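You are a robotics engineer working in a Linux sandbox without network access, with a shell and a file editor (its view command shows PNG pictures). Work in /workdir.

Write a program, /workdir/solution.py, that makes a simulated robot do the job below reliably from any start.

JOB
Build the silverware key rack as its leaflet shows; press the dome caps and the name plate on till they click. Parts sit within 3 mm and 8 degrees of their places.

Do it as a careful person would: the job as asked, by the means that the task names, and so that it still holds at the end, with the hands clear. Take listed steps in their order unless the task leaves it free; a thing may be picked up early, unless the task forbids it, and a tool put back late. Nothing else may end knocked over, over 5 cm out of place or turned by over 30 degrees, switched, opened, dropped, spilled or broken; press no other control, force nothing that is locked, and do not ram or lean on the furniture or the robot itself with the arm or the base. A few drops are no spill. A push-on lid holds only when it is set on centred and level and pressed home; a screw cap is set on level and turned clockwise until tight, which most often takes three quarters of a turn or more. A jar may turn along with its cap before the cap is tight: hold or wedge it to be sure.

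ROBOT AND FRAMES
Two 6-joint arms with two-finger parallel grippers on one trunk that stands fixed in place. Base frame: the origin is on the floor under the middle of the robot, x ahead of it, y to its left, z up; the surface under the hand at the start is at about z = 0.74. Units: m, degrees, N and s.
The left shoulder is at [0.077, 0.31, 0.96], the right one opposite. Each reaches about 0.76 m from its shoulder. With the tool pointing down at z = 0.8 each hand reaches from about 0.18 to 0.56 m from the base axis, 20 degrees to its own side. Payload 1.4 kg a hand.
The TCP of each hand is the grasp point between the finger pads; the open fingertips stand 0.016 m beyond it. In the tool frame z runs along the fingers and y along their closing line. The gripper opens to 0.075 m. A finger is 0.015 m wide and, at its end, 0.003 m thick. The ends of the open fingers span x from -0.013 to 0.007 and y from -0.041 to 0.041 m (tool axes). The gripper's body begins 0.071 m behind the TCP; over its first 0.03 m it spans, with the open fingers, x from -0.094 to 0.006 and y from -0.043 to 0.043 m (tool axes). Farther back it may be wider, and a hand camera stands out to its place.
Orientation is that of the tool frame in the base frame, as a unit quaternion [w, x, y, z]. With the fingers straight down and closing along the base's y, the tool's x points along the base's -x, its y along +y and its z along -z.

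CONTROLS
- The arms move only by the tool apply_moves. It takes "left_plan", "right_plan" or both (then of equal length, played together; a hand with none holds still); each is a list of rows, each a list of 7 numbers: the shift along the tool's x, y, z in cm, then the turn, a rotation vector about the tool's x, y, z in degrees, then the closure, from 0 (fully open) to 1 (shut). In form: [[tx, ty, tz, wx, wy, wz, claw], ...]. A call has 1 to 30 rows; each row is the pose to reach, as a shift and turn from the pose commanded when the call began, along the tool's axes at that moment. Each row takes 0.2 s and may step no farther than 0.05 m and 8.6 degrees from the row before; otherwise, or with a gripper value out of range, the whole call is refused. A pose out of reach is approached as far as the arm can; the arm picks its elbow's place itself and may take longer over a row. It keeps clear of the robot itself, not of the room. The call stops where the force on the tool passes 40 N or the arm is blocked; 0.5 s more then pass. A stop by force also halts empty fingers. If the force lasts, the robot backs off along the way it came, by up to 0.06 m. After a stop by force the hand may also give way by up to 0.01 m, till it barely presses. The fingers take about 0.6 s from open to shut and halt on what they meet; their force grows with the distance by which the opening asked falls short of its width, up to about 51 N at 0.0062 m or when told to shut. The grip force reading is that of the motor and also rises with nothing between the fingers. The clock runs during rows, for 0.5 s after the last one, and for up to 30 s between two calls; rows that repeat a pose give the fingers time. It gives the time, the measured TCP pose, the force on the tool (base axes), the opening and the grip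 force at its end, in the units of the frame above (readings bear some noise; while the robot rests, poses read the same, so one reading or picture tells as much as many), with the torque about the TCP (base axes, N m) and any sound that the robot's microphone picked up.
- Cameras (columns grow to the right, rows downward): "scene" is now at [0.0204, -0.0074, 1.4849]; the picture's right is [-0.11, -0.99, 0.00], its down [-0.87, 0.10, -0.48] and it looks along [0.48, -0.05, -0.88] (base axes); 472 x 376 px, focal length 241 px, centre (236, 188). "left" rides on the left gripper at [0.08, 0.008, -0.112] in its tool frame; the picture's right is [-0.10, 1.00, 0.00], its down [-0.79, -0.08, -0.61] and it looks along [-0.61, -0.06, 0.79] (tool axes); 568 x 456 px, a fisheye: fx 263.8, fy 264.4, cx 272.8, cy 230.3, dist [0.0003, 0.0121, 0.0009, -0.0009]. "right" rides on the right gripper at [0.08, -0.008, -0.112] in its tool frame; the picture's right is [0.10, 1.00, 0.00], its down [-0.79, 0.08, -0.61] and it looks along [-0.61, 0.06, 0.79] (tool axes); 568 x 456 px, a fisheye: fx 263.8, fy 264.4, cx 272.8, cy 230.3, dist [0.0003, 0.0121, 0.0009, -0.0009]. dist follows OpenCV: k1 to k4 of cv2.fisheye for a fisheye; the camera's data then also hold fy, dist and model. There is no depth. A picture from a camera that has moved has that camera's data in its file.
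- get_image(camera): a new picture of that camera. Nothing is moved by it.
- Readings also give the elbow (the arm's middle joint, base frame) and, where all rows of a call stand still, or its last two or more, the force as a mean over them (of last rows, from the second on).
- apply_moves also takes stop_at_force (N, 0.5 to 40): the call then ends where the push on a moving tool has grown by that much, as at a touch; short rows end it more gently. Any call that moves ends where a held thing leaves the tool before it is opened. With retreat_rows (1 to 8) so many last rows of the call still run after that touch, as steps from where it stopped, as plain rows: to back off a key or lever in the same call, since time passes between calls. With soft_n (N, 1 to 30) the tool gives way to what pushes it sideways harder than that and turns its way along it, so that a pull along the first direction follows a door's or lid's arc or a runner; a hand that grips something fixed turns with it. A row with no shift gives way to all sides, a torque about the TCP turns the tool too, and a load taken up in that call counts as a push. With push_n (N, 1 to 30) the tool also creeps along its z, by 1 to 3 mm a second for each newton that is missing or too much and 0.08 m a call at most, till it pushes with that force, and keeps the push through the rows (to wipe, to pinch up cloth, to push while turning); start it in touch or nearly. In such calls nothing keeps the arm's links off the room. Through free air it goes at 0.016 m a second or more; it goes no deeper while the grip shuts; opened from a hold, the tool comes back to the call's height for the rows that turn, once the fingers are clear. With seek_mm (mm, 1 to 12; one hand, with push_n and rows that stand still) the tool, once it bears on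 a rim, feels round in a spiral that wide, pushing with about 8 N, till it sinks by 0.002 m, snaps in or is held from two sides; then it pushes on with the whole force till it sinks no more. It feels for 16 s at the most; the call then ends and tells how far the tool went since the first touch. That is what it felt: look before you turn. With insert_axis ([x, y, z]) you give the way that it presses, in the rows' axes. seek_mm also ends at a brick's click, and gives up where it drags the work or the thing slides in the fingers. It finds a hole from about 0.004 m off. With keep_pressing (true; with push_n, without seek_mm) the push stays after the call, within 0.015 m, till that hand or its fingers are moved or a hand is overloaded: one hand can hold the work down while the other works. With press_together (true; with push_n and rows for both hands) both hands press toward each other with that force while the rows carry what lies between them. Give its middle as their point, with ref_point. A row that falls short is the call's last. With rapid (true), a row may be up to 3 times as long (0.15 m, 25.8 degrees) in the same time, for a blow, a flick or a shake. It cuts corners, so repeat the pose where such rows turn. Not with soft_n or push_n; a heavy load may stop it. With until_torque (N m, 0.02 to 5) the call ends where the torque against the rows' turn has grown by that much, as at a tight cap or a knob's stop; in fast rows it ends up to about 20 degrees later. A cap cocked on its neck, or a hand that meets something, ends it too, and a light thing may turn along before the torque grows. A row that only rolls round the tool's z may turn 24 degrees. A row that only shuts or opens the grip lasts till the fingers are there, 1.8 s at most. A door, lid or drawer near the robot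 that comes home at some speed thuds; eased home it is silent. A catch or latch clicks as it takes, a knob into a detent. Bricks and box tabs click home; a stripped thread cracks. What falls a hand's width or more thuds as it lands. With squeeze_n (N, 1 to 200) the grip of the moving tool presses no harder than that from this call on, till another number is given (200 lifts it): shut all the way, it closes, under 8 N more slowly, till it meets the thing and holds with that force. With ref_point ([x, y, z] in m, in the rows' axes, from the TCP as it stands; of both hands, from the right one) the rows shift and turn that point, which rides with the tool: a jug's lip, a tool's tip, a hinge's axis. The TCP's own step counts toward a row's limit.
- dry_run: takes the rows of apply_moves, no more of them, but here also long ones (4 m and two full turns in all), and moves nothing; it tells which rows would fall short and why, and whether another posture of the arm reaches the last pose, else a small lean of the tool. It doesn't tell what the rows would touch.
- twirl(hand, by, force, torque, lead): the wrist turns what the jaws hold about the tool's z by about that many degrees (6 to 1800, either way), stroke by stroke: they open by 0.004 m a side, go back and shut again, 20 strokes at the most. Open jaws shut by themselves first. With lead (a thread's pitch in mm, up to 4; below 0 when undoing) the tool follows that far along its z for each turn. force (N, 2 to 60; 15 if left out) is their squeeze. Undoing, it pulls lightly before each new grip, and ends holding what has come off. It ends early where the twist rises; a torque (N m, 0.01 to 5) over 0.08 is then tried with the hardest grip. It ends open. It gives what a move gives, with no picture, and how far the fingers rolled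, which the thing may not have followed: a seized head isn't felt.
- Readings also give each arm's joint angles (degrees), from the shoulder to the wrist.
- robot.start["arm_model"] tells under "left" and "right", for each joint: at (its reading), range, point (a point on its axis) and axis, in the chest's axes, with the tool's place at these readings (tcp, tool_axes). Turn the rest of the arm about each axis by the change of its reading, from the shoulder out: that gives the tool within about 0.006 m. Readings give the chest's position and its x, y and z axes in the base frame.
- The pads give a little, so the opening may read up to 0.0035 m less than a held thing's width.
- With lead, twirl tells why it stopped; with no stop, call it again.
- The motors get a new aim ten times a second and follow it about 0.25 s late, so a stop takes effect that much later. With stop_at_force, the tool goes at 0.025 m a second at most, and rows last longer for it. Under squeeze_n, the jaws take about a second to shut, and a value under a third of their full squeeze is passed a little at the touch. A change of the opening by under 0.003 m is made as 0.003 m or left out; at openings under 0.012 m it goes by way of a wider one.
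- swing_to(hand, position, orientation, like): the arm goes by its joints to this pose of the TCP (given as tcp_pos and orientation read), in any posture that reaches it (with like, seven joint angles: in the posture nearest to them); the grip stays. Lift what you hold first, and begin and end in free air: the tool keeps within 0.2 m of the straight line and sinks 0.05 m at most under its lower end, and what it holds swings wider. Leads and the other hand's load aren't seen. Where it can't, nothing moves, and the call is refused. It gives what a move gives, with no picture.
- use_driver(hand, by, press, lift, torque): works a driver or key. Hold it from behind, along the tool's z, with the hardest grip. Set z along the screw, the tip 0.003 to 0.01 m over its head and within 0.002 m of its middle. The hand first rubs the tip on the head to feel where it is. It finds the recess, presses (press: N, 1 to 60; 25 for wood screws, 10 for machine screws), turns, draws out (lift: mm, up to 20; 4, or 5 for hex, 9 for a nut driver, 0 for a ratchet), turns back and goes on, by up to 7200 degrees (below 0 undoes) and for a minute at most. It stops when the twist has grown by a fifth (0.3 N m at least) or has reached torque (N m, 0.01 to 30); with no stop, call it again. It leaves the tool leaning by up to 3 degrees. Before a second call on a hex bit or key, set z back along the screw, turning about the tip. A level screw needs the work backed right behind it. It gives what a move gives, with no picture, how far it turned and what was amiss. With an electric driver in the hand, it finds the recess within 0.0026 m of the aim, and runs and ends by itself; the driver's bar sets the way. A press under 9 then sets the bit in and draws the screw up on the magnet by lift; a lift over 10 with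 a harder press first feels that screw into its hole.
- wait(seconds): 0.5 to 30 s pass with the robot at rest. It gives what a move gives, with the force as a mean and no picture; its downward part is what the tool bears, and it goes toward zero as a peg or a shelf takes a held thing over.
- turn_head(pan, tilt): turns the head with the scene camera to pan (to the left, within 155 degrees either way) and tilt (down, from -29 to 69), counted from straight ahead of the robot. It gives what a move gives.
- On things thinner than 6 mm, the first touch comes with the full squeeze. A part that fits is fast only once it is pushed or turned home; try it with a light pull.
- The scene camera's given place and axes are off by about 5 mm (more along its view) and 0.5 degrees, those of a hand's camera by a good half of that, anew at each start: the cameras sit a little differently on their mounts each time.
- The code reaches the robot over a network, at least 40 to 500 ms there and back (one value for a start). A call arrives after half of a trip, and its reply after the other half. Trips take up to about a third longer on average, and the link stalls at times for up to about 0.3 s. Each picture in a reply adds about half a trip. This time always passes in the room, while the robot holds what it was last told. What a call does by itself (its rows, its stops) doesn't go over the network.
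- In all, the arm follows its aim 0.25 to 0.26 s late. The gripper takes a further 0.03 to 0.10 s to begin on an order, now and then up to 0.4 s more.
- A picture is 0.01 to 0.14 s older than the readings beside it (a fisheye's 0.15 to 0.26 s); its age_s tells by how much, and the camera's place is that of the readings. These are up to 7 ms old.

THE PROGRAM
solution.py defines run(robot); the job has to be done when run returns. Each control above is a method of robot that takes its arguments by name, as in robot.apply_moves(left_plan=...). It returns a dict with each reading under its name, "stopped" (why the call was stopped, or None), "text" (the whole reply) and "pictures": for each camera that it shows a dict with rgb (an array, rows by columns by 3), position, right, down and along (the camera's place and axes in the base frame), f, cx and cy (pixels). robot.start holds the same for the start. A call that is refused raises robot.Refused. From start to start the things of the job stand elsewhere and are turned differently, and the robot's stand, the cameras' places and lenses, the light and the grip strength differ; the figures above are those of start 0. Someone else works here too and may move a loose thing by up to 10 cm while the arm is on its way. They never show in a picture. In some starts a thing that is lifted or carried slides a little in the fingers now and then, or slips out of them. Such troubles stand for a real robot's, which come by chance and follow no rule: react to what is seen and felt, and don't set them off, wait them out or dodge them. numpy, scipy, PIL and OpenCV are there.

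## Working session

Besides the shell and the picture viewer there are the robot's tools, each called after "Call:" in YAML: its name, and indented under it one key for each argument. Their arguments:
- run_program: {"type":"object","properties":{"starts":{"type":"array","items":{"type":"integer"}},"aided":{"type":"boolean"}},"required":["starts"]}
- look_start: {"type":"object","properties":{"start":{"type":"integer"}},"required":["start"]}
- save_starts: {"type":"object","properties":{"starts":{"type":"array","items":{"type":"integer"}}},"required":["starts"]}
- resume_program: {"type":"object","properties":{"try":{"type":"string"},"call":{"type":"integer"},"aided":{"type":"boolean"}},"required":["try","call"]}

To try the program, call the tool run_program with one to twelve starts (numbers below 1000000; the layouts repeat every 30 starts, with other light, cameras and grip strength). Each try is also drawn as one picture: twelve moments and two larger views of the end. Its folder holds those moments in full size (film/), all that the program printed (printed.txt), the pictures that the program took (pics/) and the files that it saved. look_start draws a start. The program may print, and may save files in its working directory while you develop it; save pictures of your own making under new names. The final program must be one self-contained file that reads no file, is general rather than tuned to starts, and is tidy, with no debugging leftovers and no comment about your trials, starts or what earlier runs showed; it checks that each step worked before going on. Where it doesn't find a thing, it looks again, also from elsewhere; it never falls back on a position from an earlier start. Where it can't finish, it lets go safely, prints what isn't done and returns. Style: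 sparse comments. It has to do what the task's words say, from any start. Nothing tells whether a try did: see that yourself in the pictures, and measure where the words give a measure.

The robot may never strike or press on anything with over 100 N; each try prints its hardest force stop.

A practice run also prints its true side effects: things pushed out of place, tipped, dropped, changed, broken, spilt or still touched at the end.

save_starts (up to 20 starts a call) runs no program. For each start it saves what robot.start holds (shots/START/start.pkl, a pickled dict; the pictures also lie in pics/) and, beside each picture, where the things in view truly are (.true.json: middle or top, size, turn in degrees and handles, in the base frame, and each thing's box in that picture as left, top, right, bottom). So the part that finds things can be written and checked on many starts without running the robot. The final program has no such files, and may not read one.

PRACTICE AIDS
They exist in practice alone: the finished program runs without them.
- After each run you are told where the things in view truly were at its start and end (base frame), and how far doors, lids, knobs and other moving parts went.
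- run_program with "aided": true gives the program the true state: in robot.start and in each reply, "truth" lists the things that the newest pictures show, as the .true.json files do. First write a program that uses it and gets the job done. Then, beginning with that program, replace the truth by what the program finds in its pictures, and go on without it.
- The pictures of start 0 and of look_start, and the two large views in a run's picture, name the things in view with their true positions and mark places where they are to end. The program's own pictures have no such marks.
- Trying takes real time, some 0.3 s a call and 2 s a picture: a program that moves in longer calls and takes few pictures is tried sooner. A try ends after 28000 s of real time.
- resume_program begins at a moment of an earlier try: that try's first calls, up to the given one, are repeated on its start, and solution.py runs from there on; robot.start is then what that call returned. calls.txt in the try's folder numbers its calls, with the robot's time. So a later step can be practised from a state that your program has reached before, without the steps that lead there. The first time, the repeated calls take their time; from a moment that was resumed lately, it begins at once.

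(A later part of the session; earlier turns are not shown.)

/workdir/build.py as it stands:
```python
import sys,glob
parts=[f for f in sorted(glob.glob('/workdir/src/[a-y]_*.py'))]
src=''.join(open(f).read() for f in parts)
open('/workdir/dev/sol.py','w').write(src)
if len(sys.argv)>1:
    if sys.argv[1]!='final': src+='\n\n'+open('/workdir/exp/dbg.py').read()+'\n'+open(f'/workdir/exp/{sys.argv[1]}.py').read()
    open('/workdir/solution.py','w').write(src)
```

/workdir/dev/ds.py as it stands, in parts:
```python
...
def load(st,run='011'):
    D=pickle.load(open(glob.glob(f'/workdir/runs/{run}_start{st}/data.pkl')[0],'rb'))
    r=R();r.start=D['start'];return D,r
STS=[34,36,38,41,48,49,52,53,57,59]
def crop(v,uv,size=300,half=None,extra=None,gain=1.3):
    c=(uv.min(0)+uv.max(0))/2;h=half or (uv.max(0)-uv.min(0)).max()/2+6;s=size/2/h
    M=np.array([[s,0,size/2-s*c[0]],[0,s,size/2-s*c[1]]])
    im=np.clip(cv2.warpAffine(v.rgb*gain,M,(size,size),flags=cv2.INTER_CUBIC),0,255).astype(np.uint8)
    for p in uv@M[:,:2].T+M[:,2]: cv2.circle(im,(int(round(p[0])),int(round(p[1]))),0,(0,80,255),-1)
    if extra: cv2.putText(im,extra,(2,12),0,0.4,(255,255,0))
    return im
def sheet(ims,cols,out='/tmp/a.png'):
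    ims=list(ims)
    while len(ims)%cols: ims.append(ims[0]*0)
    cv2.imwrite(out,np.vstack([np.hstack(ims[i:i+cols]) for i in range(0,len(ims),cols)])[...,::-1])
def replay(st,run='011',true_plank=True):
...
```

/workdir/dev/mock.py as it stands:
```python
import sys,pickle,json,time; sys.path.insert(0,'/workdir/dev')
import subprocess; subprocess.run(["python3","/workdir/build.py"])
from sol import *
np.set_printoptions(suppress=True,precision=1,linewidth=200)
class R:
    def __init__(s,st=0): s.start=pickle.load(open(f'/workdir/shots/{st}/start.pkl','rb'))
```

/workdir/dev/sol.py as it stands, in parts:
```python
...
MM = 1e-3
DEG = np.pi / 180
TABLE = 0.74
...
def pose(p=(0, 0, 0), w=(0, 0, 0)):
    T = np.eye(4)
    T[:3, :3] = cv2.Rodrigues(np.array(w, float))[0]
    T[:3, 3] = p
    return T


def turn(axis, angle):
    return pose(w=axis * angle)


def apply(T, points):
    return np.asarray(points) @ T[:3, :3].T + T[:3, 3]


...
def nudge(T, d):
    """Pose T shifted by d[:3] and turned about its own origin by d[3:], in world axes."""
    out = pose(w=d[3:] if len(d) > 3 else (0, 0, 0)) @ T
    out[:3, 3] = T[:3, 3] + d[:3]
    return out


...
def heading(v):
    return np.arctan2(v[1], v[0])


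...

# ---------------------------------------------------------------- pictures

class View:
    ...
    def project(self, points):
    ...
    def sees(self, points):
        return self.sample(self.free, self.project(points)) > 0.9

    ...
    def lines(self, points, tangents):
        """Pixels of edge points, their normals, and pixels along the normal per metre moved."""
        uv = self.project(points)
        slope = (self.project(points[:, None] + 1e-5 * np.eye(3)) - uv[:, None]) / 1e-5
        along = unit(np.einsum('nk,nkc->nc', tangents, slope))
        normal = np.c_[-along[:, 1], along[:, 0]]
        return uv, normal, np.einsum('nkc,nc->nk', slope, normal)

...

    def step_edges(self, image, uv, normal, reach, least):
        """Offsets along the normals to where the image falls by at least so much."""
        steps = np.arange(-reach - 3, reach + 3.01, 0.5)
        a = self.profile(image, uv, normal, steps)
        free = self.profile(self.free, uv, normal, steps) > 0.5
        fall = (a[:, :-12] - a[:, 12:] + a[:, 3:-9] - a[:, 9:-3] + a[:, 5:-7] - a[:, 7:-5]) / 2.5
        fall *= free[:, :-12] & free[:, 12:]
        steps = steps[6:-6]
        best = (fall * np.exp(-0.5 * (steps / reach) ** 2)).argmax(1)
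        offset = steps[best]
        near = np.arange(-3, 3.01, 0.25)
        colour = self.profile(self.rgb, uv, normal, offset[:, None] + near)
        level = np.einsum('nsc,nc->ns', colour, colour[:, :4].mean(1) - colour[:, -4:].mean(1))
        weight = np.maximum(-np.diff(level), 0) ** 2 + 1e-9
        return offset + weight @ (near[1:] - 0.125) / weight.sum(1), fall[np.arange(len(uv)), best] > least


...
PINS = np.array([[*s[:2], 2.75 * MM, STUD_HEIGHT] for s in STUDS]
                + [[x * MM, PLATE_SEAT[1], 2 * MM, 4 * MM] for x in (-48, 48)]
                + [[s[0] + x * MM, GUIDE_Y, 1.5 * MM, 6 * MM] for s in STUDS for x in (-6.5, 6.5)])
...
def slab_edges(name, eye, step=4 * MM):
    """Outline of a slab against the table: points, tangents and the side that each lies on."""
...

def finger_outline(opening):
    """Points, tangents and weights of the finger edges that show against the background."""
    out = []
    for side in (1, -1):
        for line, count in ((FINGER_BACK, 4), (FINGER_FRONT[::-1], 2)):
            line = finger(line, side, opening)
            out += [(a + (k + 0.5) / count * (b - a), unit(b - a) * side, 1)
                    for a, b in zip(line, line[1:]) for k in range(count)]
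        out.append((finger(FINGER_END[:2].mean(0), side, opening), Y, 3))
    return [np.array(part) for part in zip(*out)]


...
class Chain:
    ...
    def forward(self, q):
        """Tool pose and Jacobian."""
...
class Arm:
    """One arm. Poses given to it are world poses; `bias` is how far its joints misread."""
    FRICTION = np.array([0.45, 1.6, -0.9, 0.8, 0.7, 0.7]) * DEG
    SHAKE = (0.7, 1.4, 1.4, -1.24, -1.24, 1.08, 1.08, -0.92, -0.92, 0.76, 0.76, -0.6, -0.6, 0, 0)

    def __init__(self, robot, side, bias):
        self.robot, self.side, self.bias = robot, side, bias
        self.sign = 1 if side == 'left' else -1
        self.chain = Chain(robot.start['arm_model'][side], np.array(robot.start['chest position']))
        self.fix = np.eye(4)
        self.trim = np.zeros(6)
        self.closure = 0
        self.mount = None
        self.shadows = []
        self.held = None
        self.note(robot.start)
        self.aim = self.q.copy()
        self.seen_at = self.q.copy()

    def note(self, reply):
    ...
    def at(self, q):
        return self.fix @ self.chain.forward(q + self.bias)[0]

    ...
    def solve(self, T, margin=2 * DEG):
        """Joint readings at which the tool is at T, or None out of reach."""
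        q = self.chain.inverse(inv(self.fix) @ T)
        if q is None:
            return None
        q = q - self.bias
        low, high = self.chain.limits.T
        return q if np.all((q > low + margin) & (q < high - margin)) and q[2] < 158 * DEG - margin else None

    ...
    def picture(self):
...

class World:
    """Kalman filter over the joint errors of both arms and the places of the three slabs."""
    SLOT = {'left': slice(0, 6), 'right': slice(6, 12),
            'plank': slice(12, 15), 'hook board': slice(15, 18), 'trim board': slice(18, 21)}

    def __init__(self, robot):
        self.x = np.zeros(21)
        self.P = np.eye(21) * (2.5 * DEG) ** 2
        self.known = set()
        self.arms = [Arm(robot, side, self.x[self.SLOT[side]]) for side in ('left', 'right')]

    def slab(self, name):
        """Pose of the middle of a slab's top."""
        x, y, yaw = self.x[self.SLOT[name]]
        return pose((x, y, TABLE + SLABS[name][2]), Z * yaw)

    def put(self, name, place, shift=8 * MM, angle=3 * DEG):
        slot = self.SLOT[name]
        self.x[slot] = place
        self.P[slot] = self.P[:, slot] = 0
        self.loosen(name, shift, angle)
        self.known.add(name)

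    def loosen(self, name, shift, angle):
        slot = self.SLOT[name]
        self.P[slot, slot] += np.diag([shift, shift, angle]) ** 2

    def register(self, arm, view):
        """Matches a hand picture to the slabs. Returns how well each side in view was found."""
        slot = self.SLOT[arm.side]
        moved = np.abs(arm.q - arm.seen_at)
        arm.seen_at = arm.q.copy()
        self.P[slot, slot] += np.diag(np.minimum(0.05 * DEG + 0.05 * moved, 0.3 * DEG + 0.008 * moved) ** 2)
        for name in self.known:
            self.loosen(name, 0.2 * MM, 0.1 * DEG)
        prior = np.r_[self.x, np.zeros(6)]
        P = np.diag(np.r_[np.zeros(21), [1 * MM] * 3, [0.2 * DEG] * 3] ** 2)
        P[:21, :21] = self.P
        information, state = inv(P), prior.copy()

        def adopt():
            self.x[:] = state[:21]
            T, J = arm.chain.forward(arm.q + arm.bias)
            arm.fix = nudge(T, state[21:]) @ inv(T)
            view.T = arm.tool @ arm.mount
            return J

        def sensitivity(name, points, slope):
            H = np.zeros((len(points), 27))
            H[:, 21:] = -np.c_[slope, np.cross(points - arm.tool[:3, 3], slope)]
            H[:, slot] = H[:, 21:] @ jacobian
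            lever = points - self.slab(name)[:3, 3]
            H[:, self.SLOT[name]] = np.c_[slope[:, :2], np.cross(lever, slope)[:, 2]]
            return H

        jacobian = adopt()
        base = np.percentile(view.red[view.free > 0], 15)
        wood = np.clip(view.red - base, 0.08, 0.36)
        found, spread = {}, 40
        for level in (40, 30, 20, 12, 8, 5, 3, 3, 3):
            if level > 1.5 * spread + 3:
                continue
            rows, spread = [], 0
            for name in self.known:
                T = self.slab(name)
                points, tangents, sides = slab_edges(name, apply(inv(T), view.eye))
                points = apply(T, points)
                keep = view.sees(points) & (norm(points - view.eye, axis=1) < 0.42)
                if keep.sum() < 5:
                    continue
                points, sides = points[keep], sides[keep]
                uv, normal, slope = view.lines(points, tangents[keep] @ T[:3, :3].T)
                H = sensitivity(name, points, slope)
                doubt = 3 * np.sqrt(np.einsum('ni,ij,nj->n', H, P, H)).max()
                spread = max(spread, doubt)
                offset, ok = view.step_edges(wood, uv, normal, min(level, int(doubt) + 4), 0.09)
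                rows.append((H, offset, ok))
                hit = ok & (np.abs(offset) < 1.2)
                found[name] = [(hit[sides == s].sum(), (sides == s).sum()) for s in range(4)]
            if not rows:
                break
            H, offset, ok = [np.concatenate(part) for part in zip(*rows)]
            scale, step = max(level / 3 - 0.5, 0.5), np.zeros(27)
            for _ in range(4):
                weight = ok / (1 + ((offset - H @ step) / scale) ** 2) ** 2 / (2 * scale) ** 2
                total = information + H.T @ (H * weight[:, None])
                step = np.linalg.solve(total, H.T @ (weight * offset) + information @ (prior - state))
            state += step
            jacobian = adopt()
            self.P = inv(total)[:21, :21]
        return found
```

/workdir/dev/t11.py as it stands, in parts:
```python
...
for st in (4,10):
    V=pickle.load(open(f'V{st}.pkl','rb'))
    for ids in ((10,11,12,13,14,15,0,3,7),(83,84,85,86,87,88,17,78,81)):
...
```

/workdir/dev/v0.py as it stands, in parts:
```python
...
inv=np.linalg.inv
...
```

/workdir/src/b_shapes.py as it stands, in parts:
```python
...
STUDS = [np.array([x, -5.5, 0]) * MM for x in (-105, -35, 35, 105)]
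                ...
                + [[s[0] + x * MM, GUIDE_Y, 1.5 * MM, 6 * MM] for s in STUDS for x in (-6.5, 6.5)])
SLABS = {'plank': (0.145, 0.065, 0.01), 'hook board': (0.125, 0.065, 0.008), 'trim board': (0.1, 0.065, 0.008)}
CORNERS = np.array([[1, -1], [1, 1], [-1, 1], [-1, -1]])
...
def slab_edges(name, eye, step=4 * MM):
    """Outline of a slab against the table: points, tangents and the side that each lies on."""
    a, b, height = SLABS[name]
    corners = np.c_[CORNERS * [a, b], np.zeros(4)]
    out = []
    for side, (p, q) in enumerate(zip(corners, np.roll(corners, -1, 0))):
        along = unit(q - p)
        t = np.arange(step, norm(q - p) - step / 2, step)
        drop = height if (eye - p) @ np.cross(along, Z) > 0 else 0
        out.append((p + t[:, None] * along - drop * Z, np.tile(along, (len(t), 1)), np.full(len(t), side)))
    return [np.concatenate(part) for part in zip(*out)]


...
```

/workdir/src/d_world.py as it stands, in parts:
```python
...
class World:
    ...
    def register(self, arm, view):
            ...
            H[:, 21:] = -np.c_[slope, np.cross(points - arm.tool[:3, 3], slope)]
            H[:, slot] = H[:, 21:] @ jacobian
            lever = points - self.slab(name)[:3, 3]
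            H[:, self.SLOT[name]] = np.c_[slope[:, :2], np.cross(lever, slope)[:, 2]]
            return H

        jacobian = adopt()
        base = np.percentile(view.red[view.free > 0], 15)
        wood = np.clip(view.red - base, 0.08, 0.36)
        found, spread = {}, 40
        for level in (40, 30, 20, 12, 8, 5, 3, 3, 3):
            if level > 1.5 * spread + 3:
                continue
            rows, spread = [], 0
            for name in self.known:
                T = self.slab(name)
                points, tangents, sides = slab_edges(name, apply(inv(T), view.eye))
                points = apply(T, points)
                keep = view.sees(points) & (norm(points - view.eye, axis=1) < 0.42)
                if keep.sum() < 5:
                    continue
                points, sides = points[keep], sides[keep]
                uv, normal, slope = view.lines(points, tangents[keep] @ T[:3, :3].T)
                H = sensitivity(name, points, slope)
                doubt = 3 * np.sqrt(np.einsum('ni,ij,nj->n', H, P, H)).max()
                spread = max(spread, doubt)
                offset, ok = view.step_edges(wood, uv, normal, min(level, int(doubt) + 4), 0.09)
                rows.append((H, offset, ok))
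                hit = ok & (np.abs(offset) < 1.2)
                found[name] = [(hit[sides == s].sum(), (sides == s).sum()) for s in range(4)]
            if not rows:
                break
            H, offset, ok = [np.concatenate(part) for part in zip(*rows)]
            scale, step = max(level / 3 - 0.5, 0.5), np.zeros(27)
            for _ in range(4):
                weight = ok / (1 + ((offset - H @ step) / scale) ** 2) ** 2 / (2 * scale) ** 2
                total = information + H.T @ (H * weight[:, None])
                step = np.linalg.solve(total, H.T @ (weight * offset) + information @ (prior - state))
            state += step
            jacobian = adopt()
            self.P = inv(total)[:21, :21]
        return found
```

View /tmp/a.png

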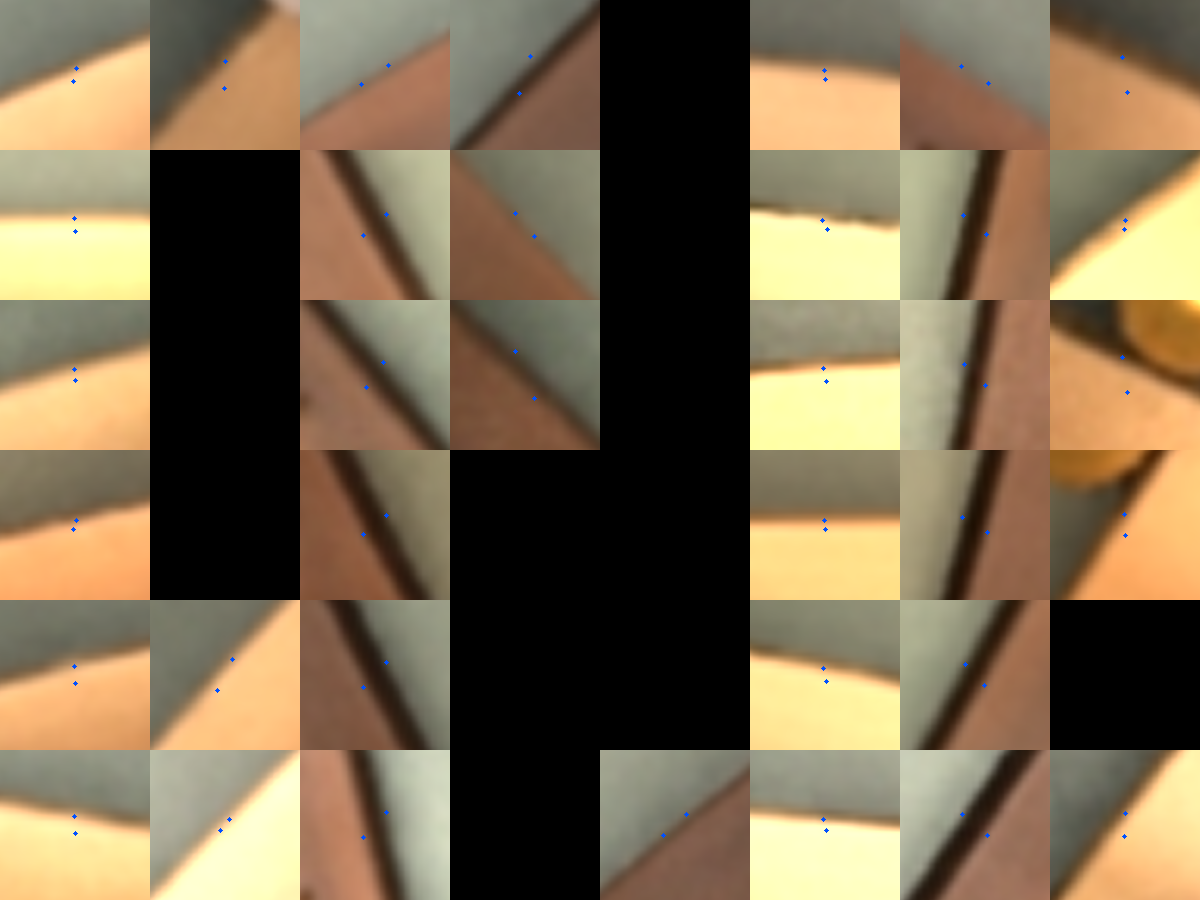

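```bash
cd /workdir && python3 - <<'E'
s=open('src/b_shapes.py').read()
s=s.replace("drop = height if (eye - p) @ np.cross(along, Z) > 0 else 0","drop = height if name == 'plank' and (eye - p) @ np.cross(along, Z) > 0 else 0")
s=s.replace('''"""Outline of a slab against the table: points, tangents and the side that each lies on."""''','''"""Clearest edges of a slab (points, tangents, sides): a light board's top, the dark plank's outline."""''')
open('src/b_shapes.py','w').write(s)
s=open('src/d_world.py').read()
s=s.replace('''        wood = np.clip(view.red - base, 0.08, 0.36)
''','''        wood = np.clip(view.red - base, 0.08, 0.36)
        light = 0.3 * np.log(np.maximum(view.rgb @ np.float32([1, -0.25, -0.25]), 0) + 20) + 0.3 * wood
''').replace("offset, ok = view.step_edges(wood, uv, normal, min(level, int(doubt) + 4), 0.09)","""image = wood if name == 'plank' else light
                offset, ok = view.step_edges(image, uv, normal, min(level, int(doubt) + 4), 0.09)""")
s=s.replace("scale, step = max(level / 3 - 0.5, 0.5), np.zeros(27)","scale, step = max(level / 3, 1), np.zeros(27)").replace("/ (2 * scale) ** 2","/ (1.5 * scale) ** 2").replace("(40, 30, 20, 12, 8, 5, 3, 3, 3)","(40, 30, 20, 12, 8, 5, 4, 3, 3)").replace("np.abs(offset) < 1.2","np.abs(offset) < 1.5")
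open('src/d_world.py','w').write(s)
E
cd dev; python3 - <<'E'
from ds import *
for st in STS:
    print(st,[[(i,n[0],s,int(h),int(c)) for n in v.found for s,(h,c) in enumerate(v.found[n]) if c>=6 and h<.4*c] for i,(w,v) in enumerate(replay(st))].__str__().replace('[], ',''))
    D,r=load(st);tr={n:[x for x in D['scene']['truth'] if x['name'].endswith(n)] for n in SLABS}
    for i,(w,v) in enumerate(replay(st)): pass
    print('   ',*[np.r_[(w.x[w.SLOT[n]][:2]-tr[n][0]['centre'][:2])*1e3,(w.x[w.SLOT[n]][2]/DEG-tr[n][0]['yaw']+90)%180-90] for n in SLABS if n in w.known and tr[n]],*[a.bias/DEG for a in w.arms])
E
```

```text
34 [[]]
    [  1.1 -10.8  -0.9] [  8.  -11.3  -0.9] [ -4.8 -12.5  -1.2] [ 1.6 -2.3  4.1 -5.9 -1.2 -2. ] [-0.7  0.3 -0.4  1.5  0.9 -7.7]
36 [[]]
    [ 2.8 -8.7 -1.2] [10.1 -8.9 -1.4] [ -3.8 -10.   -1.4] [ 1.4  0.3 -1.2 -1.   0.4  0.1] [-2.7  1.  -1.9  3.5 -2.   1.8]
38 [[]]
    [-1.3  1.1  0.6] [-2.1  1.8  0.5] [-1.2 -0.7  0.2] [-0.1  0.1 -0.4  1.   0.3 -0.8] [ 0.3 -0.3  0.8 -0.1  1.3 -0.4]
41 [[(13, 't', 0, 3, 31)]]
    [-0.7  4.5  0.7] [-3.4  6.8  0.2] [1.4 3.  0.5] [-0.8  1.2 -1.4  3.4  0.5 -3.1] [-0.4 -0.2  0.2 -0.4 -2.3 -0.3]
48 [[]]
    [-3.4  2.2  0.4] [-5.7  3.6  0.1] [-2.9  1.5  0.5] [-0.8 -0.3  0.6  1.5 -1.7 -3.8] [ 0.2 -0.1  0.5  0.8  0.9  0.5]
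49 [[(6, 'h', 2, 0, 9)], [(13, 't', 0, 0, 28)]]
    [-1.4 -6.8 -1. ] [ 3.6 -5.8 -0.9] [-6.1 -9.1 -0.9] [ 0.6 -3.1  6.9 -9.1 -1.   0.9] [-0.9  0.6 -1.   2.   0.9 -2.6]
52 [[]]
    [-6.   4.1  0.1] [-6.6  3.5 -0.1] [-0.3  0.9  0.3  2.2  2.1 -1. ] [-0.5  0.8 -0.4  2.5 -0.7  1.1]
53 [[(13, 't', 0, 0, 30)]]
    [-2.9  1.3 -0.2] [-1.7  1.6  0.1] [-2.8 -0.5  0.1] [ 0.9 -0.3  0.4  0.   2.1 -4.3] [ 0.2 -0.2  0.4  0.4  0.5 -0.5]
57 [[]]
    [ 6.6 -2.   0.4] [ 6.2 -1.   0.4] [ 6.7 -3.1  0.1] [ 0.2 -0.5  0.7 -1.7  0.1  2.4] [-0.3 -0.2  0.1 -1.3  0.8 -0. ]
59 [[(6, 'h', 2, 0, 17), (6, 'h', 3, 0, 8)], [(13, 't', 0, 0, 29), (13, 'h', 3, 0, 7)]]
    [-1.  -9.2 -1.4] [ 4.9 -7.4 -1.1] [ -5.3 -11.4  -1.1] [ 2.  -0.4  0.6 -1.3  1.3 -2.3] [-1.9  1.3 -1.8  3.8  0.4 -1.8]
```

```bash
cd /workdir && python3 - <<'E'
s=open('src/d_world.py').read()
s=s[:s.index('class World:')]+'''class World:
    """Kalman filter over the errors of both arms and the places of the three slabs."""
    SLOT = {'left': slice(0, 12), 'right': slice(12, 24),
            'plank': slice(24, 27), 'hook board': slice(27, 30), 'trim board': slice(30, 33)}
    BIAS = np.array([0.8, 0.8, 1.2, 2.5, 2.5, 3.5]) * DEG
    SLACK = np.array([2.5 * MM] * 3 + [0.6 * DEG] * 3)

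    def __init__(self, robot):
        self.x = np.zeros(33)
        self.P = np.diag(np.r_[self.BIAS, self.SLACK, self.BIAS, self.SLACK, np.ones(9)] ** 2)
        self.known = set()
        self.pins = np.zeros(len(PINS), bool)
        self.arms = [Arm(robot, side, self.x[self.SLOT[side]]) for side in ('left', 'right')]

    def slab(self, name):
        """Pose of the middle of a slab's top."""
        x, y, yaw = self.x[self.SLOT[name]]
        return pose((x, y, TABLE + SLABS[name][2]), Z * yaw)

    def put(self, name, place, shift, angle):
        slot = self.SLOT[name]
        self.x[slot] = place
        self.P[slot] = self.P[:, slot] = 0
        self.loosen(name, shift, angle)
        self.known.add(name)

    def loosen(self, name, shift, angle):
        slot = self.SLOT[name]
        self.P[slot, slot] += np.diag([shift, shift, angle]) ** 2

    def support(self, points):
        """Height of the table or slab under these points."""
        height = np.full(points.shape[:-1], TABLE)
        for name in self.known:
            on = (np.abs(apply(inv(self.slab(name)), points)[..., :2]) < SLABS[name][:2]).all(-1)
            height[on] = TABLE + SLABS[name][2]
        return height

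    def age(self, arm):
        """An arm's slack is forgotten as it moves."""
        slack = slice(self.SLOT[arm.side].start + 6, self.SLOT[arm.side].stop)
        keep = 0.96 * np.exp(-norm(arm.q - arm.seen_at) / (25 * DEG))
        arm.seen_at = arm.q.copy()
        self.x[slack] *= keep
        self.P[slack] *= keep
        self.P[:, slack] *= keep
        self.P[slack, slack] += np.diag(self.SLACK ** 2) * (1 - keep ** 2)
        for name in self.known:
            self.loosen(name, 0.2 * MM, 0.1 * DEG)

    def sight(self, arm, view, name, points, tangents):
        """Which of a slab's edge points show, their pixels and normals, and how the state moves them."""
        T = self.slab(name)
        points, tangents = apply(T, points), tangents @ T[:3, :3].T
        distance = norm(points - view.eye, axis=1)
        shown = view.sees(points) & (distance < 0.4) & (view.eye[2] - points[:, 2] > 0.4 * distance)
        if shown.sum() < 5:
            return None
        points = points[shown]
        uv, normal, slope = view.lines(points, tangents[shown])
        tool, jacobian = arm.chain.forward(arm.q + arm.bias)
        H = np.zeros((len(points), len(self.x)))
        hand = -np.c_[slope, np.cross(points - tool[:3, 3], slope)]
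        H[:, self.SLOT[arm.side]] = np.c_[hand @ jacobian, hand]
        H[:, self.SLOT[name]] = np.c_[slope[:, :2], np.cross(points - T[:3, 3], slope)[:, 2]]
        return shown, uv, normal, H

    def register(self, arm, view):
        """Matches a hand picture to the slabs. Returns the points found and sought on each side."""
        self.age(arm)
        prior, P, information = self.x.copy(), self.P, inv(self.P)
        wood = np.clip(view.red - np.percentile(view.red[view.free > 0], 15), 0.08, 0.36)
        light = 0.3 * np.log(np.maximum(view.rgb @ np.float32([1, -0.25, -0.25]), 0) + 20) + 0.3 * wood
        found, spread = {}, 40
        for level in (40, 30, 20, 12, 8, 5, 4, 3, 3):
            if level > 1.5 * spread + 5:
                continue
            view.T = arm.tool @ arm.mount
            rows, spread = [], 0
            for name in self.known:
                eye = apply(inv(self.slab(name)), view.eye)
                points, tangents, sides = slab_edges(name, eye)
                if seen := self.sight(arm, view, name, points, tangents):
                    shown, uv, normal, H = seen
                    doubt = 3 * np.sqrt(((H @ P) * H).sum(1).max())
                    spread = max(spread, doubt)
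                    image = wood if name == 'plank' else light
                    offset, ok = view.step_edges(image, uv, normal, min(level, int(doubt) + 4), 0.09)
                    rows.append((H, offset, ok))
                    hit = ok & (np.abs(offset) < 1.5)
                    found[name] = np.array([[hit[sides[shown] == s].sum(), (sides[shown] == s).sum()]
                                            for s in range(4)])
                if name == 'plank' and level <= 4 and self.pins.any():
                    if seen := self.sight(arm, view, name, *pin_edges(PINS[self.pins], eye)):
                        offset, ok = view.step_edges(view.yellow, *seen[1:3], 2, 0.12, 1.75)
                        rows.append((seen[3], offset, 2 * ok))
            if not rows:
                break
            H, offset, ok = [np.concatenate(part) for part in zip(*rows)]
            scale, step = max(level / 3, 1), np.zeros(len(self.x))
            for _ in range(4):
                weight = ok / (1 + ((offset - H @ step) / scale) ** 2) ** 2 / (2 * scale) ** 2
                total = information + H.T @ (H * weight[:, None])
                step = np.linalg.solve(total, H.T @ (weight * offset) + information @ (prior - self.x))
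            self.x += step
            self.P = inv(total)
        view.T = arm.tool @ arm.mount
        return found
'''
open('src/d_world.py','w').write(s)
s=open('src/c_arm.py').read()
s=s.replace('''"""One arm. Poses given to it are world poses; `bias` is how far its joints misread."""''','''"""One arm, moved in world poses. `bias` is how far its joints misread, `slack` what remains."""''')
s=s.replace("def __init__(self, robot, side, bias):\n        self.robot, self.side, self.bias = robot, side, bias","def __init__(self, robot, side, errors):\n        self.robot, self.side = robot, side\n        self.bias, self.slack = errors[:6], errors[6:]")
s=s.replace("        self.fix = np.eye(4)\n","").replace("return self.fix @ self.chain.forward(q + self.bias)[0]","return nudge(self.chain.forward(q + self.bias)[0], self.slack)").replace("inv(self.fix) @ T","nudge(T, -self.slack)")
open('src/c_arm.py','w').write(s)
s=open('src/a_core.py').read()
s=s.replace("reach, least):","reach, least, width=3):").replace("near = np.arange(-3, 3.01, 0.25)","near = np.arange(-width, width + 0.01, 0.25)")
open('src/a_core.py','w').write(s)
s=open('src/b_shapes.py').read()
s=s.replace('''

def finger_outline''','''

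def pin_edges(pins, eye):
    """Outlines of upright pins with chamfered tops, given as rows of x, y, radius and height."""
    angle = np.array([-50, 0, 50, 90, 90, 130, 180, 230, 270, 270]) * DEG
    height = np.array([0, 0, 0, 0.25, 0.6, 1, 1, 1, 0.6, 0.25])
    angle = np.arctan2(eye[1] - pins[:, 1], eye[0] - pins[:, 0])[:, None] + angle
    radial = np.stack([np.cos(angle), np.sin(angle), 0 * angle], -1)
    radius = pins[:, 2:3] * np.where(height == 1, 0.85, 1)
    points = (pins[:, :3] * [1, 1, 0])[:, None] + radial * radius[..., None] + np.outer(pins[:, 3], height)[..., None] * Z
    return points.reshape(-1, 3), np.cross(Z, radial).reshape(-1, 3)


def finger_outline''')
open('src/b_shapes.py','w').write(s)
E
cd dev; cat > u4.py <<'E'
from ds import *
import v0
out=[]
for st,c in ((4,(0.465,-0.063)),(10,(0.465,-0.085))):
    V=pickle.load(open(f'V{st}.pkl','rb'));r=R(st);w=World(r);w.put('plank',[*c,-93*DEG],10*MM,2*DEG)
    for i in list(range(83,86))+list(range(17,78)):
        o=V[i];d=o.r;T=o.T0;pic=dict(rgb=o.rgb.astype(np.uint8),f=o.f[0],fy=o.f[1],cx=o.c[0]+.5,cy=o.c[1]+.5,dist=o.k,position=T[:3,3],right=T[:3,0],down=T[:3,1],along=T[:3,2])
        out.append((st,i,pic,{k:x for k,x in d.items() if k!='pictures'}))
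pickle.dump(out,open('plankviews.pkl','wb'))
E
python3 u4.py; cat > u5.py <<'E'
from ds import *
import sol
from scipy.optimize import least_squares
np.set_printoptions(precision=2)
out=pickle.load(open('plankviews.pkl','rb'));VS=[]
for st,c in ((4,(0.465,-0.063)),(10,(0.465,-0.085))):
    r=R(st);w=World(r);w.put('plank',[*c,-93*DEG],10*MM,2*DEG);w.pins[:]=len(sys.argv)>1
    for s,i,pic,d in out:
        if s!=st or i>80: continue
        a=w.arms[d['hand']=='right'];a.note(d);r.get_image=lambda camera:{'pictures':{camera:pic}}
        v=a.picture();f=w.register(a,v)
        if 'plank' in f and (f['plank'][:,0]>10).sum()>=3 and f['plank'][:,0].sum()>.85*f['plank'][:,1].sum(): v.T=inv(w.slab('plank'))@v.T;VS.append(v)
print(len(VS))
def pins(x): return np.array([[k*x[0],x[1],x[2],x[3]] for k in(-3,-1,1,3)]+[[k*x[4],x[5],x[6],x[7]] for k in(-1,1)]+[[k*x[0]+j*x[8],x[9],x[10],x[11]] for k in(-3,-1,1,3) for j in(-1,1)])*MM
x=np.array([35,-5.5,2.75,8,48,47,2,4,6.5,-45,1.5,6.])
for it in range(3):
    obs=[]
    for v in VS:
        P,T=pin_edges(pins(x),v.eye);uv,n,_=v.lines(P,T);o,ok=v.step_edges(v.yellow,uv,n,2,.12,1.75);obs.append((n,(uv*n).sum(1)+o,ok*v.sees(P)*(norm(P-v.eye,axis=1)<.22)))
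    f=lambda x:np.concatenate([((v.project(pin_edges(pins(x),v.eye)[0])*n).sum(1)-t)*w for v,(n,t,w) in zip(VS,obs)])
    r=least_squares(f,x,loss='cauchy',f_scale=.5);x=r.x;print(x,np.median(np.abs(r.fun[r.fun!=0])),(r.fun!=0).sum())
E=r.fun.reshape(len(VS),14,10).copy();E[E==0]=np.nan
for sl in(slice(0,4),slice(4,6),slice(6,14)): print(np.nanmedian(E[:,sl],(0,1)),np.nanstd(E[:,sl],(0,1)))
ims=[]
for v in VS[::12][:8]:
    for k in(1,2,4,5,8,9,10,11): ims.append(crop(v,v.project(pin_edges(pins(x)[k:k+1],v.eye)[0]),150,12,gain=2))
sheet(ims,8)
E
python3 u5.py; python3 u5.py 1
```

```text
122
[ 35.07  -5.72   2.75   7.23  47.92  46.48   1.68   4.76   6.29 -44.04   1.51   4.59] 0.3099639326084973 9840
[ 35.09  -5.73   2.79   6.97  47.89  46.49   1.69   4.49   6.22 -43.92   1.64   3.57] 0.3083166799732453 9848
[ 35.09  -5.73   2.8    6.89  47.89  46.5    1.72   3.88   6.21 -43.91   1.66   3.36] 0.30922314938014495 9843
[ 0.18  0.26  0.18 -0.14 -0.34  0.21 -0.12  0.1  -0.35 -0.13] [0.35 0.31 0.35 0.35 0.46 0.44 0.49 0.48 0.46 0.36]
[ 0.25  0.23  0.21 -0.19 -0.14 -0.31  1.06 -0.45 -0.04 -0.19] [0.49 0.48 0.61 0.61 0.77 0.99 1.01 0.94 0.63 0.5 ]
[ 0.23  0.31  0.27 -0.17 -0.23 -0.1   0.45 -0.03 -0.28 -0.18] [0.36 0.35 0.37 0.42 0.5  0.57 1.   0.56 0.49 0.4 ]
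122
[ 35.05  -5.89   2.73   7.28  47.95  46.46   1.67   4.85   6.28 -44.24   1.55   4.4 ] 0.30743159109064777 9835
[ 35.07  -5.93   2.78   7.05  47.93  46.37   1.64   4.95   6.22 -44.15   1.65   3.55] 0.3006269745401937 9845
[ 35.07  -5.94   2.8    6.97  47.93  46.4    1.65   4.87   6.2  -44.15   1.66   3.4 ] 0.2997076962342966 9850
[ 0.19  0.32  0.26 -0.11 -0.34  0.26 -0.14  0.1  -0.38 -0.18] [0.26 0.26 0.29 0.3  0.44 0.39 0.46 0.48 0.47 0.26]
[ 0.18  0.23  0.24 -0.09 -0.06  0.06  1.45 -0.2  -0.1  -0.35] [0.39 0.33 0.48 0.65 0.77 0.95 1.02 0.98 0.57 0.47]
[ 0.21  0.3   0.29 -0.13 -0.23 -0.07  0.52 -0.07 -0.32 -0.21] [0.29 0.29 0.29 0.33 0.42 0.57 0.99 0.55 0.45 0.33]
```

View /tmp/a.png

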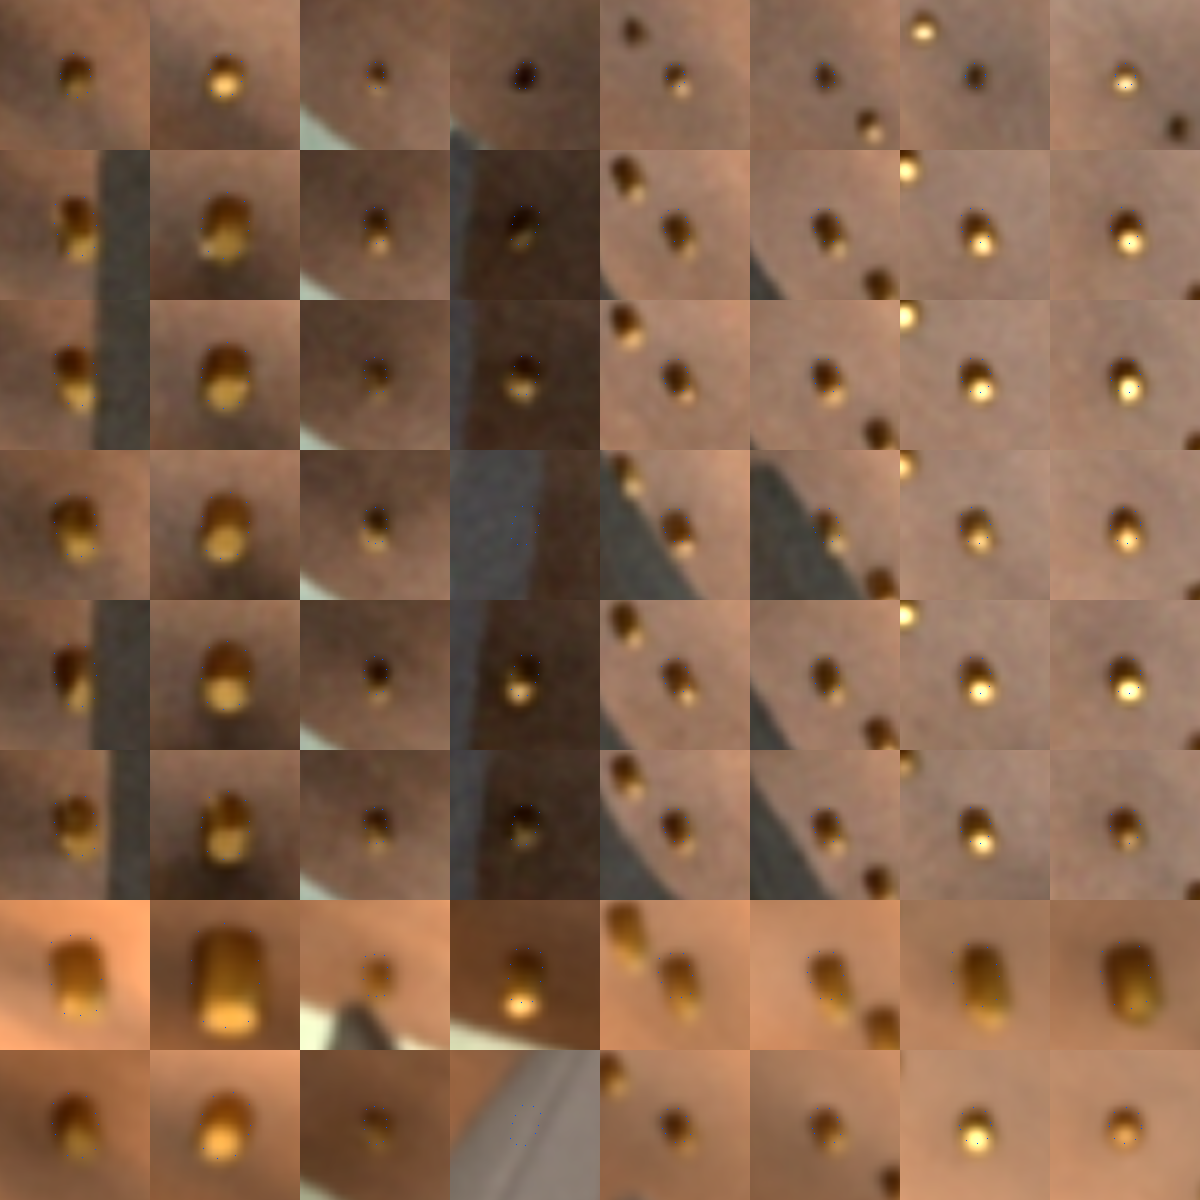

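```bash
cd /workdir/dev; cat > u6.py <<'E'
exec(open('u5.py').read().split('def pins')[0])
from scipy.sparse import lil_matrix
from scipy.optimize._numdiff import approx_derivative,group_columns
def pins(x): return np.array([[k*x[0],x[1],x[2],x[3]] for k in(-3,-1,1,3)]+[[k*x[4],x[5],x[6],x[7]] for k in(-1,1)]+[[k*x[0]+j*x[8],x[9],x[10],x[11]] for k in(-3,-1,1,3) for j in(-1,1)])*MM
az=np.array([heading(-v.T[:3,2]) for v in VS])/DEG;print(np.histogram(az,12,(-180,180))[0])
sel=[];cnt={}
for v,a in zip(VS,az):
    k=(a//30,v.eye[2]//0.03);cnt[k]=cnt.get(k,0)+1
    if cnt[k]<=3: sel.append(v)
VS=sel;print(len(VS))
for v in VS: v.T0=v.T.copy();v.wood=np.clip(v.red-np.percentile(v.red[v.free>0],15),.08,.36)
for name,W in(('sides',[0,0,0,1,1,0,0,0,1,1]),('sides+foot',[1,1,1,1,1,0,0,0,1,1])):
    x0=np.r_[35,-5.8,2.8,8,48,46.5,1.8,4,6.2,-44,1.6,5,10,0,0,np.zeros(6*len(VS))];x=x0.copy();NG=15
    pr=np.r_[0,0,0,9,0,0,0,9,0,0,0,9,np.zeros(len(x)-12)]+.01
    def model(x,k):
        v=VS[k];v.T=nudge(v.T0,x[NG+6*k:NG+6*k+6]*[MM,MM,MM,DEG,DEG,DEG]);P,T,_=slab_edges('plank',v.T0[:3,3],6*MM);P[:,2]*=x[12]/10
        Q,U=pin_edges(pins(x),v.T0[:3,3]);return np.vstack([P,Q]),np.vstack([T,U]),len(P)
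    for it in range(3):
        obs=[]
        for k,v in enumerate(VS):
            P,T,m=model(x,k);uv,n,_=v.lines(P,T);o,ok=v.step_edges(v.yellow,uv[m:],n[m:],2,.12,1.75);o2,ok2=v.step_edges(v.wood,uv[:m],n[:m],3,.09)
            obs.append((n,(uv*n).sum(1)+np.r_[o2,o],np.r_[ok2,ok*np.tile(W,14)]*v.sees(P)*(norm(P-v.eye,axis=1)<.3),np.r_[P[:m,2]==0,np.zeros(140)],np.r_[P[:m,2]<0,np.zeros(140)]))
        def f(x):
            o=[]
            for k,(n,t,w,b,b2) in enumerate(obs): P=model(x,k)[0];o.append(((VS[k].project(P)*n).sum(1)-t+b*x[13]+b2*x[14])*w)
            return np.concatenate(o+[(x-x0)*pr])
        m=len(obs[0][0]);S=lil_matrix((m*len(VS)+len(x),len(x)),dtype=int)
        for k in range(len(VS)): S[m*k:m*k+m,:NG]=1;S[m*k:m*k+m,NG+6*k:NG+6*k+6]=1
        for i in range(len(x)):S[m*len(VS)+i,i]=1
        g=group_columns(S)
        r=least_squares(f,x,jac=lambda x:approx_derivative(f,x,method='2-point',abs_step=1e-4,sparsity=(S,g)).toarray(),loss='cauchy',f_scale=.4,max_nfev=8);x=r.x
    print(name,x[:NG],np.median(np.abs(r.fun[r.fun!=0])),x[NG:].reshape(-1,6).std(0))
E
time python3 u6.py
```

```text
122
[  2   2   2   1 109   2   0   3   1   0   0   0]
24
sides [ 35.02  -5.94   2.97   8.    48.07  46.1    1.91   4.     6.22 -43.97   1.76   5.     7.65  -0.13   0.12] 0.09833414407933105 [0.78 1.22 0.79 0.3  0.15 0.04]
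sides+foot [ 35.01  -5.99   2.95   8.    48.09  46.07   1.92   4.     6.21 -44.03   1.76   5.     8.73  -0.83   0.17] 0.12720228594216632 [0.96 0.75 0.62 0.23 0.19 0.07]
real	0m15.800s
user	0m22.816s
sys	0m0.900s
```

```bash
cd /workdir && python3 - <<'E'
s=open('src/b_shapes.py').read()
a=s.index('STUDS =');b=s.index('SLABS =')
s=s[:a]+'''STUDS = [np.array([x, -6, 0]) * MM for x in (-105, -35, 35, 105)]
STUD_HEIGHT = 9 * MM
GUIDE_Y = -44 * MM
PLATE_SEAT = np.array([0, 46, 0]) * MM
PINS = np.array([[*s[:2], 3 * MM, STUD_HEIGHT] for s in STUDS]
                + [[x * MM, PLATE_SEAT[1], 1.95 * MM, 5 * MM] for x in (-48, 48)]
                + [[s[0] + x * MM, GUIDE_Y, 1.75 * MM, 6 * MM] for s in STUDS for x in (-6.2, 6.2)])
'''+s[b:].replace("0.065, 0.01)","0.065, 0.009)")
a=s.index('def pin_edges');b=s.index('def finger_outline')
s=s[:a]+'''def pin_edges(pins, eye):
    """Flanks of upright pins, given as rows of x, y, radius and height."""
    angle = np.arctan2(eye[1] - pins[:, 1], eye[0] - pins[:, 0])[:, None] + np.array([-90, -90, 90, 90]) * DEG
    radial = np.stack([np.cos(angle), np.sin(angle), 0 * angle], -1)
    points = radial * pins[:, 2, None, None] + pins[:, None, :3] * [1, 1, 0]
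    points[..., 2] = np.outer(pins[:, 3], [0.2, 0.55, 0.2, 0.55])
    return points.reshape(-1, 3), np.cross(Z, radial).reshape(-1, 3)


'''+s[b:]
open('src/b_shapes.py','w').write(s)
E
cat >> dev/ds.py <<'E'
def true_things(v,key,slab):
    tr=v.d['truth'];b=[x for x in tr if x['name'].endswith(slab)]
    if not b or slab not in v.slabs: return []
    b=b[0];T=pose((*b['centre'][:2],v.slabs[slab][2,3]),Z*b['yaw']*DEG)
    if T[:3,0]@v.slabs[slab][:3,0]<0: T=T@turn(Z,np.pi)
    C=v.slabs[slab]@inv(T)
    return [dict(x,p=apply(C,x['centre']),yw=x['yaw']*DEG+heading(C[:3,0])) for x in tr if key in x['name'] and 'board' not in x['name']]
E
cat > /tmp/v.py <<'E'
import sys; sys.path.insert(0,'/workdir/dev')
from ds import *
ims=[]
for st in (34,36,38,41,48,53,57):
    for w,v in replay(st):
        if v.arm.side=='right' and v.d['tag']=='close':
            c=[t for t in true_things(v,'cap','trim board') if v.sees(t['p'][None])[0] and norm(t['p']-v.eye)<.22]
            c.sort(key=lambda t:norm(v.project(t['p'])-[273,130]))
            for t in c[:1]:
                uv=v.project(t['p'][None]);ims.append(crop(v,uv,160,22,str(t.get('tilt',0)),1.2))
                rgb=v.rgb;v.rgb=np.dstack([v.yellow*130+20]*3);ims.append(crop(v,uv,160,22));v.rgb=rgb
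sheet(ims,8)
E
python3 /tmp/v.py
```

```text
Traceback (most recent call last):
  File "/tmp/v.py", line 5, in <module>
    for w,v in replay(st):
               ~~~~~~^^^^
  File "/workdir/dev/ds.py", line 22, in replay
    for n in f: w.put(n,f[n],12*MM)
                ~~~~~^^^^^^^^^^^^^^
TypeError: World.put() missing 1 required positional argument: 'angle'
```

View /tmp/a.png

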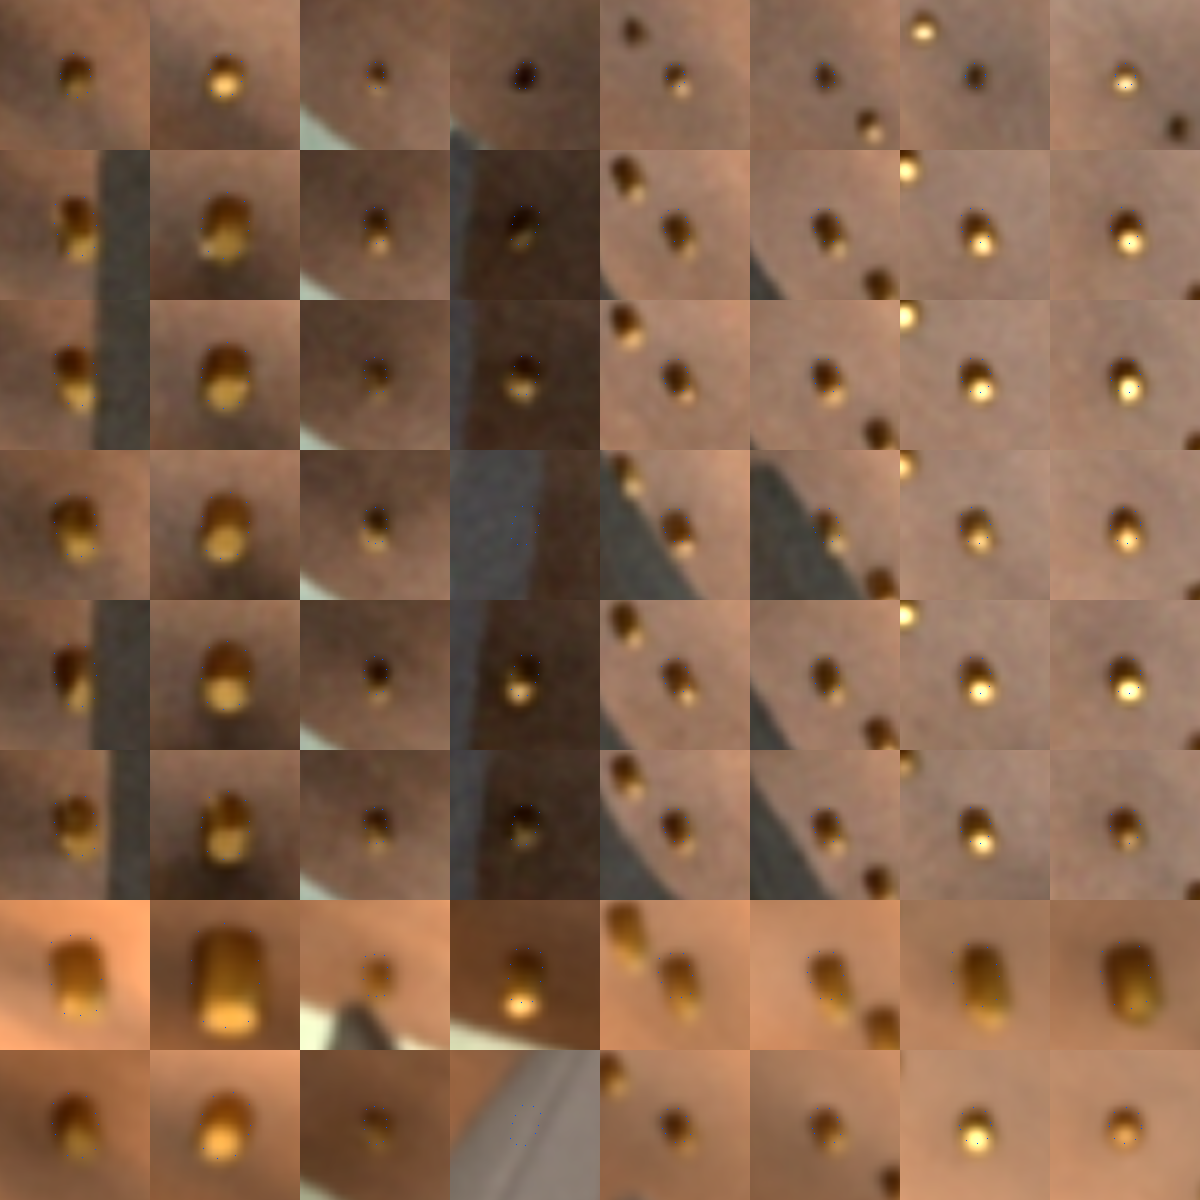

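```bash
cd /workdir && sed -i 's/w.put(n,f\[n\],12\*MM)/w.put(n,f[n],10*MM,2*DEG)/' dev/ds.py && sed -i '2a subprocess.run(["rm","-f","/tmp/a.png"])' dev/mock.py && python3 /tmp/v.py
```

```text
(no output)
```

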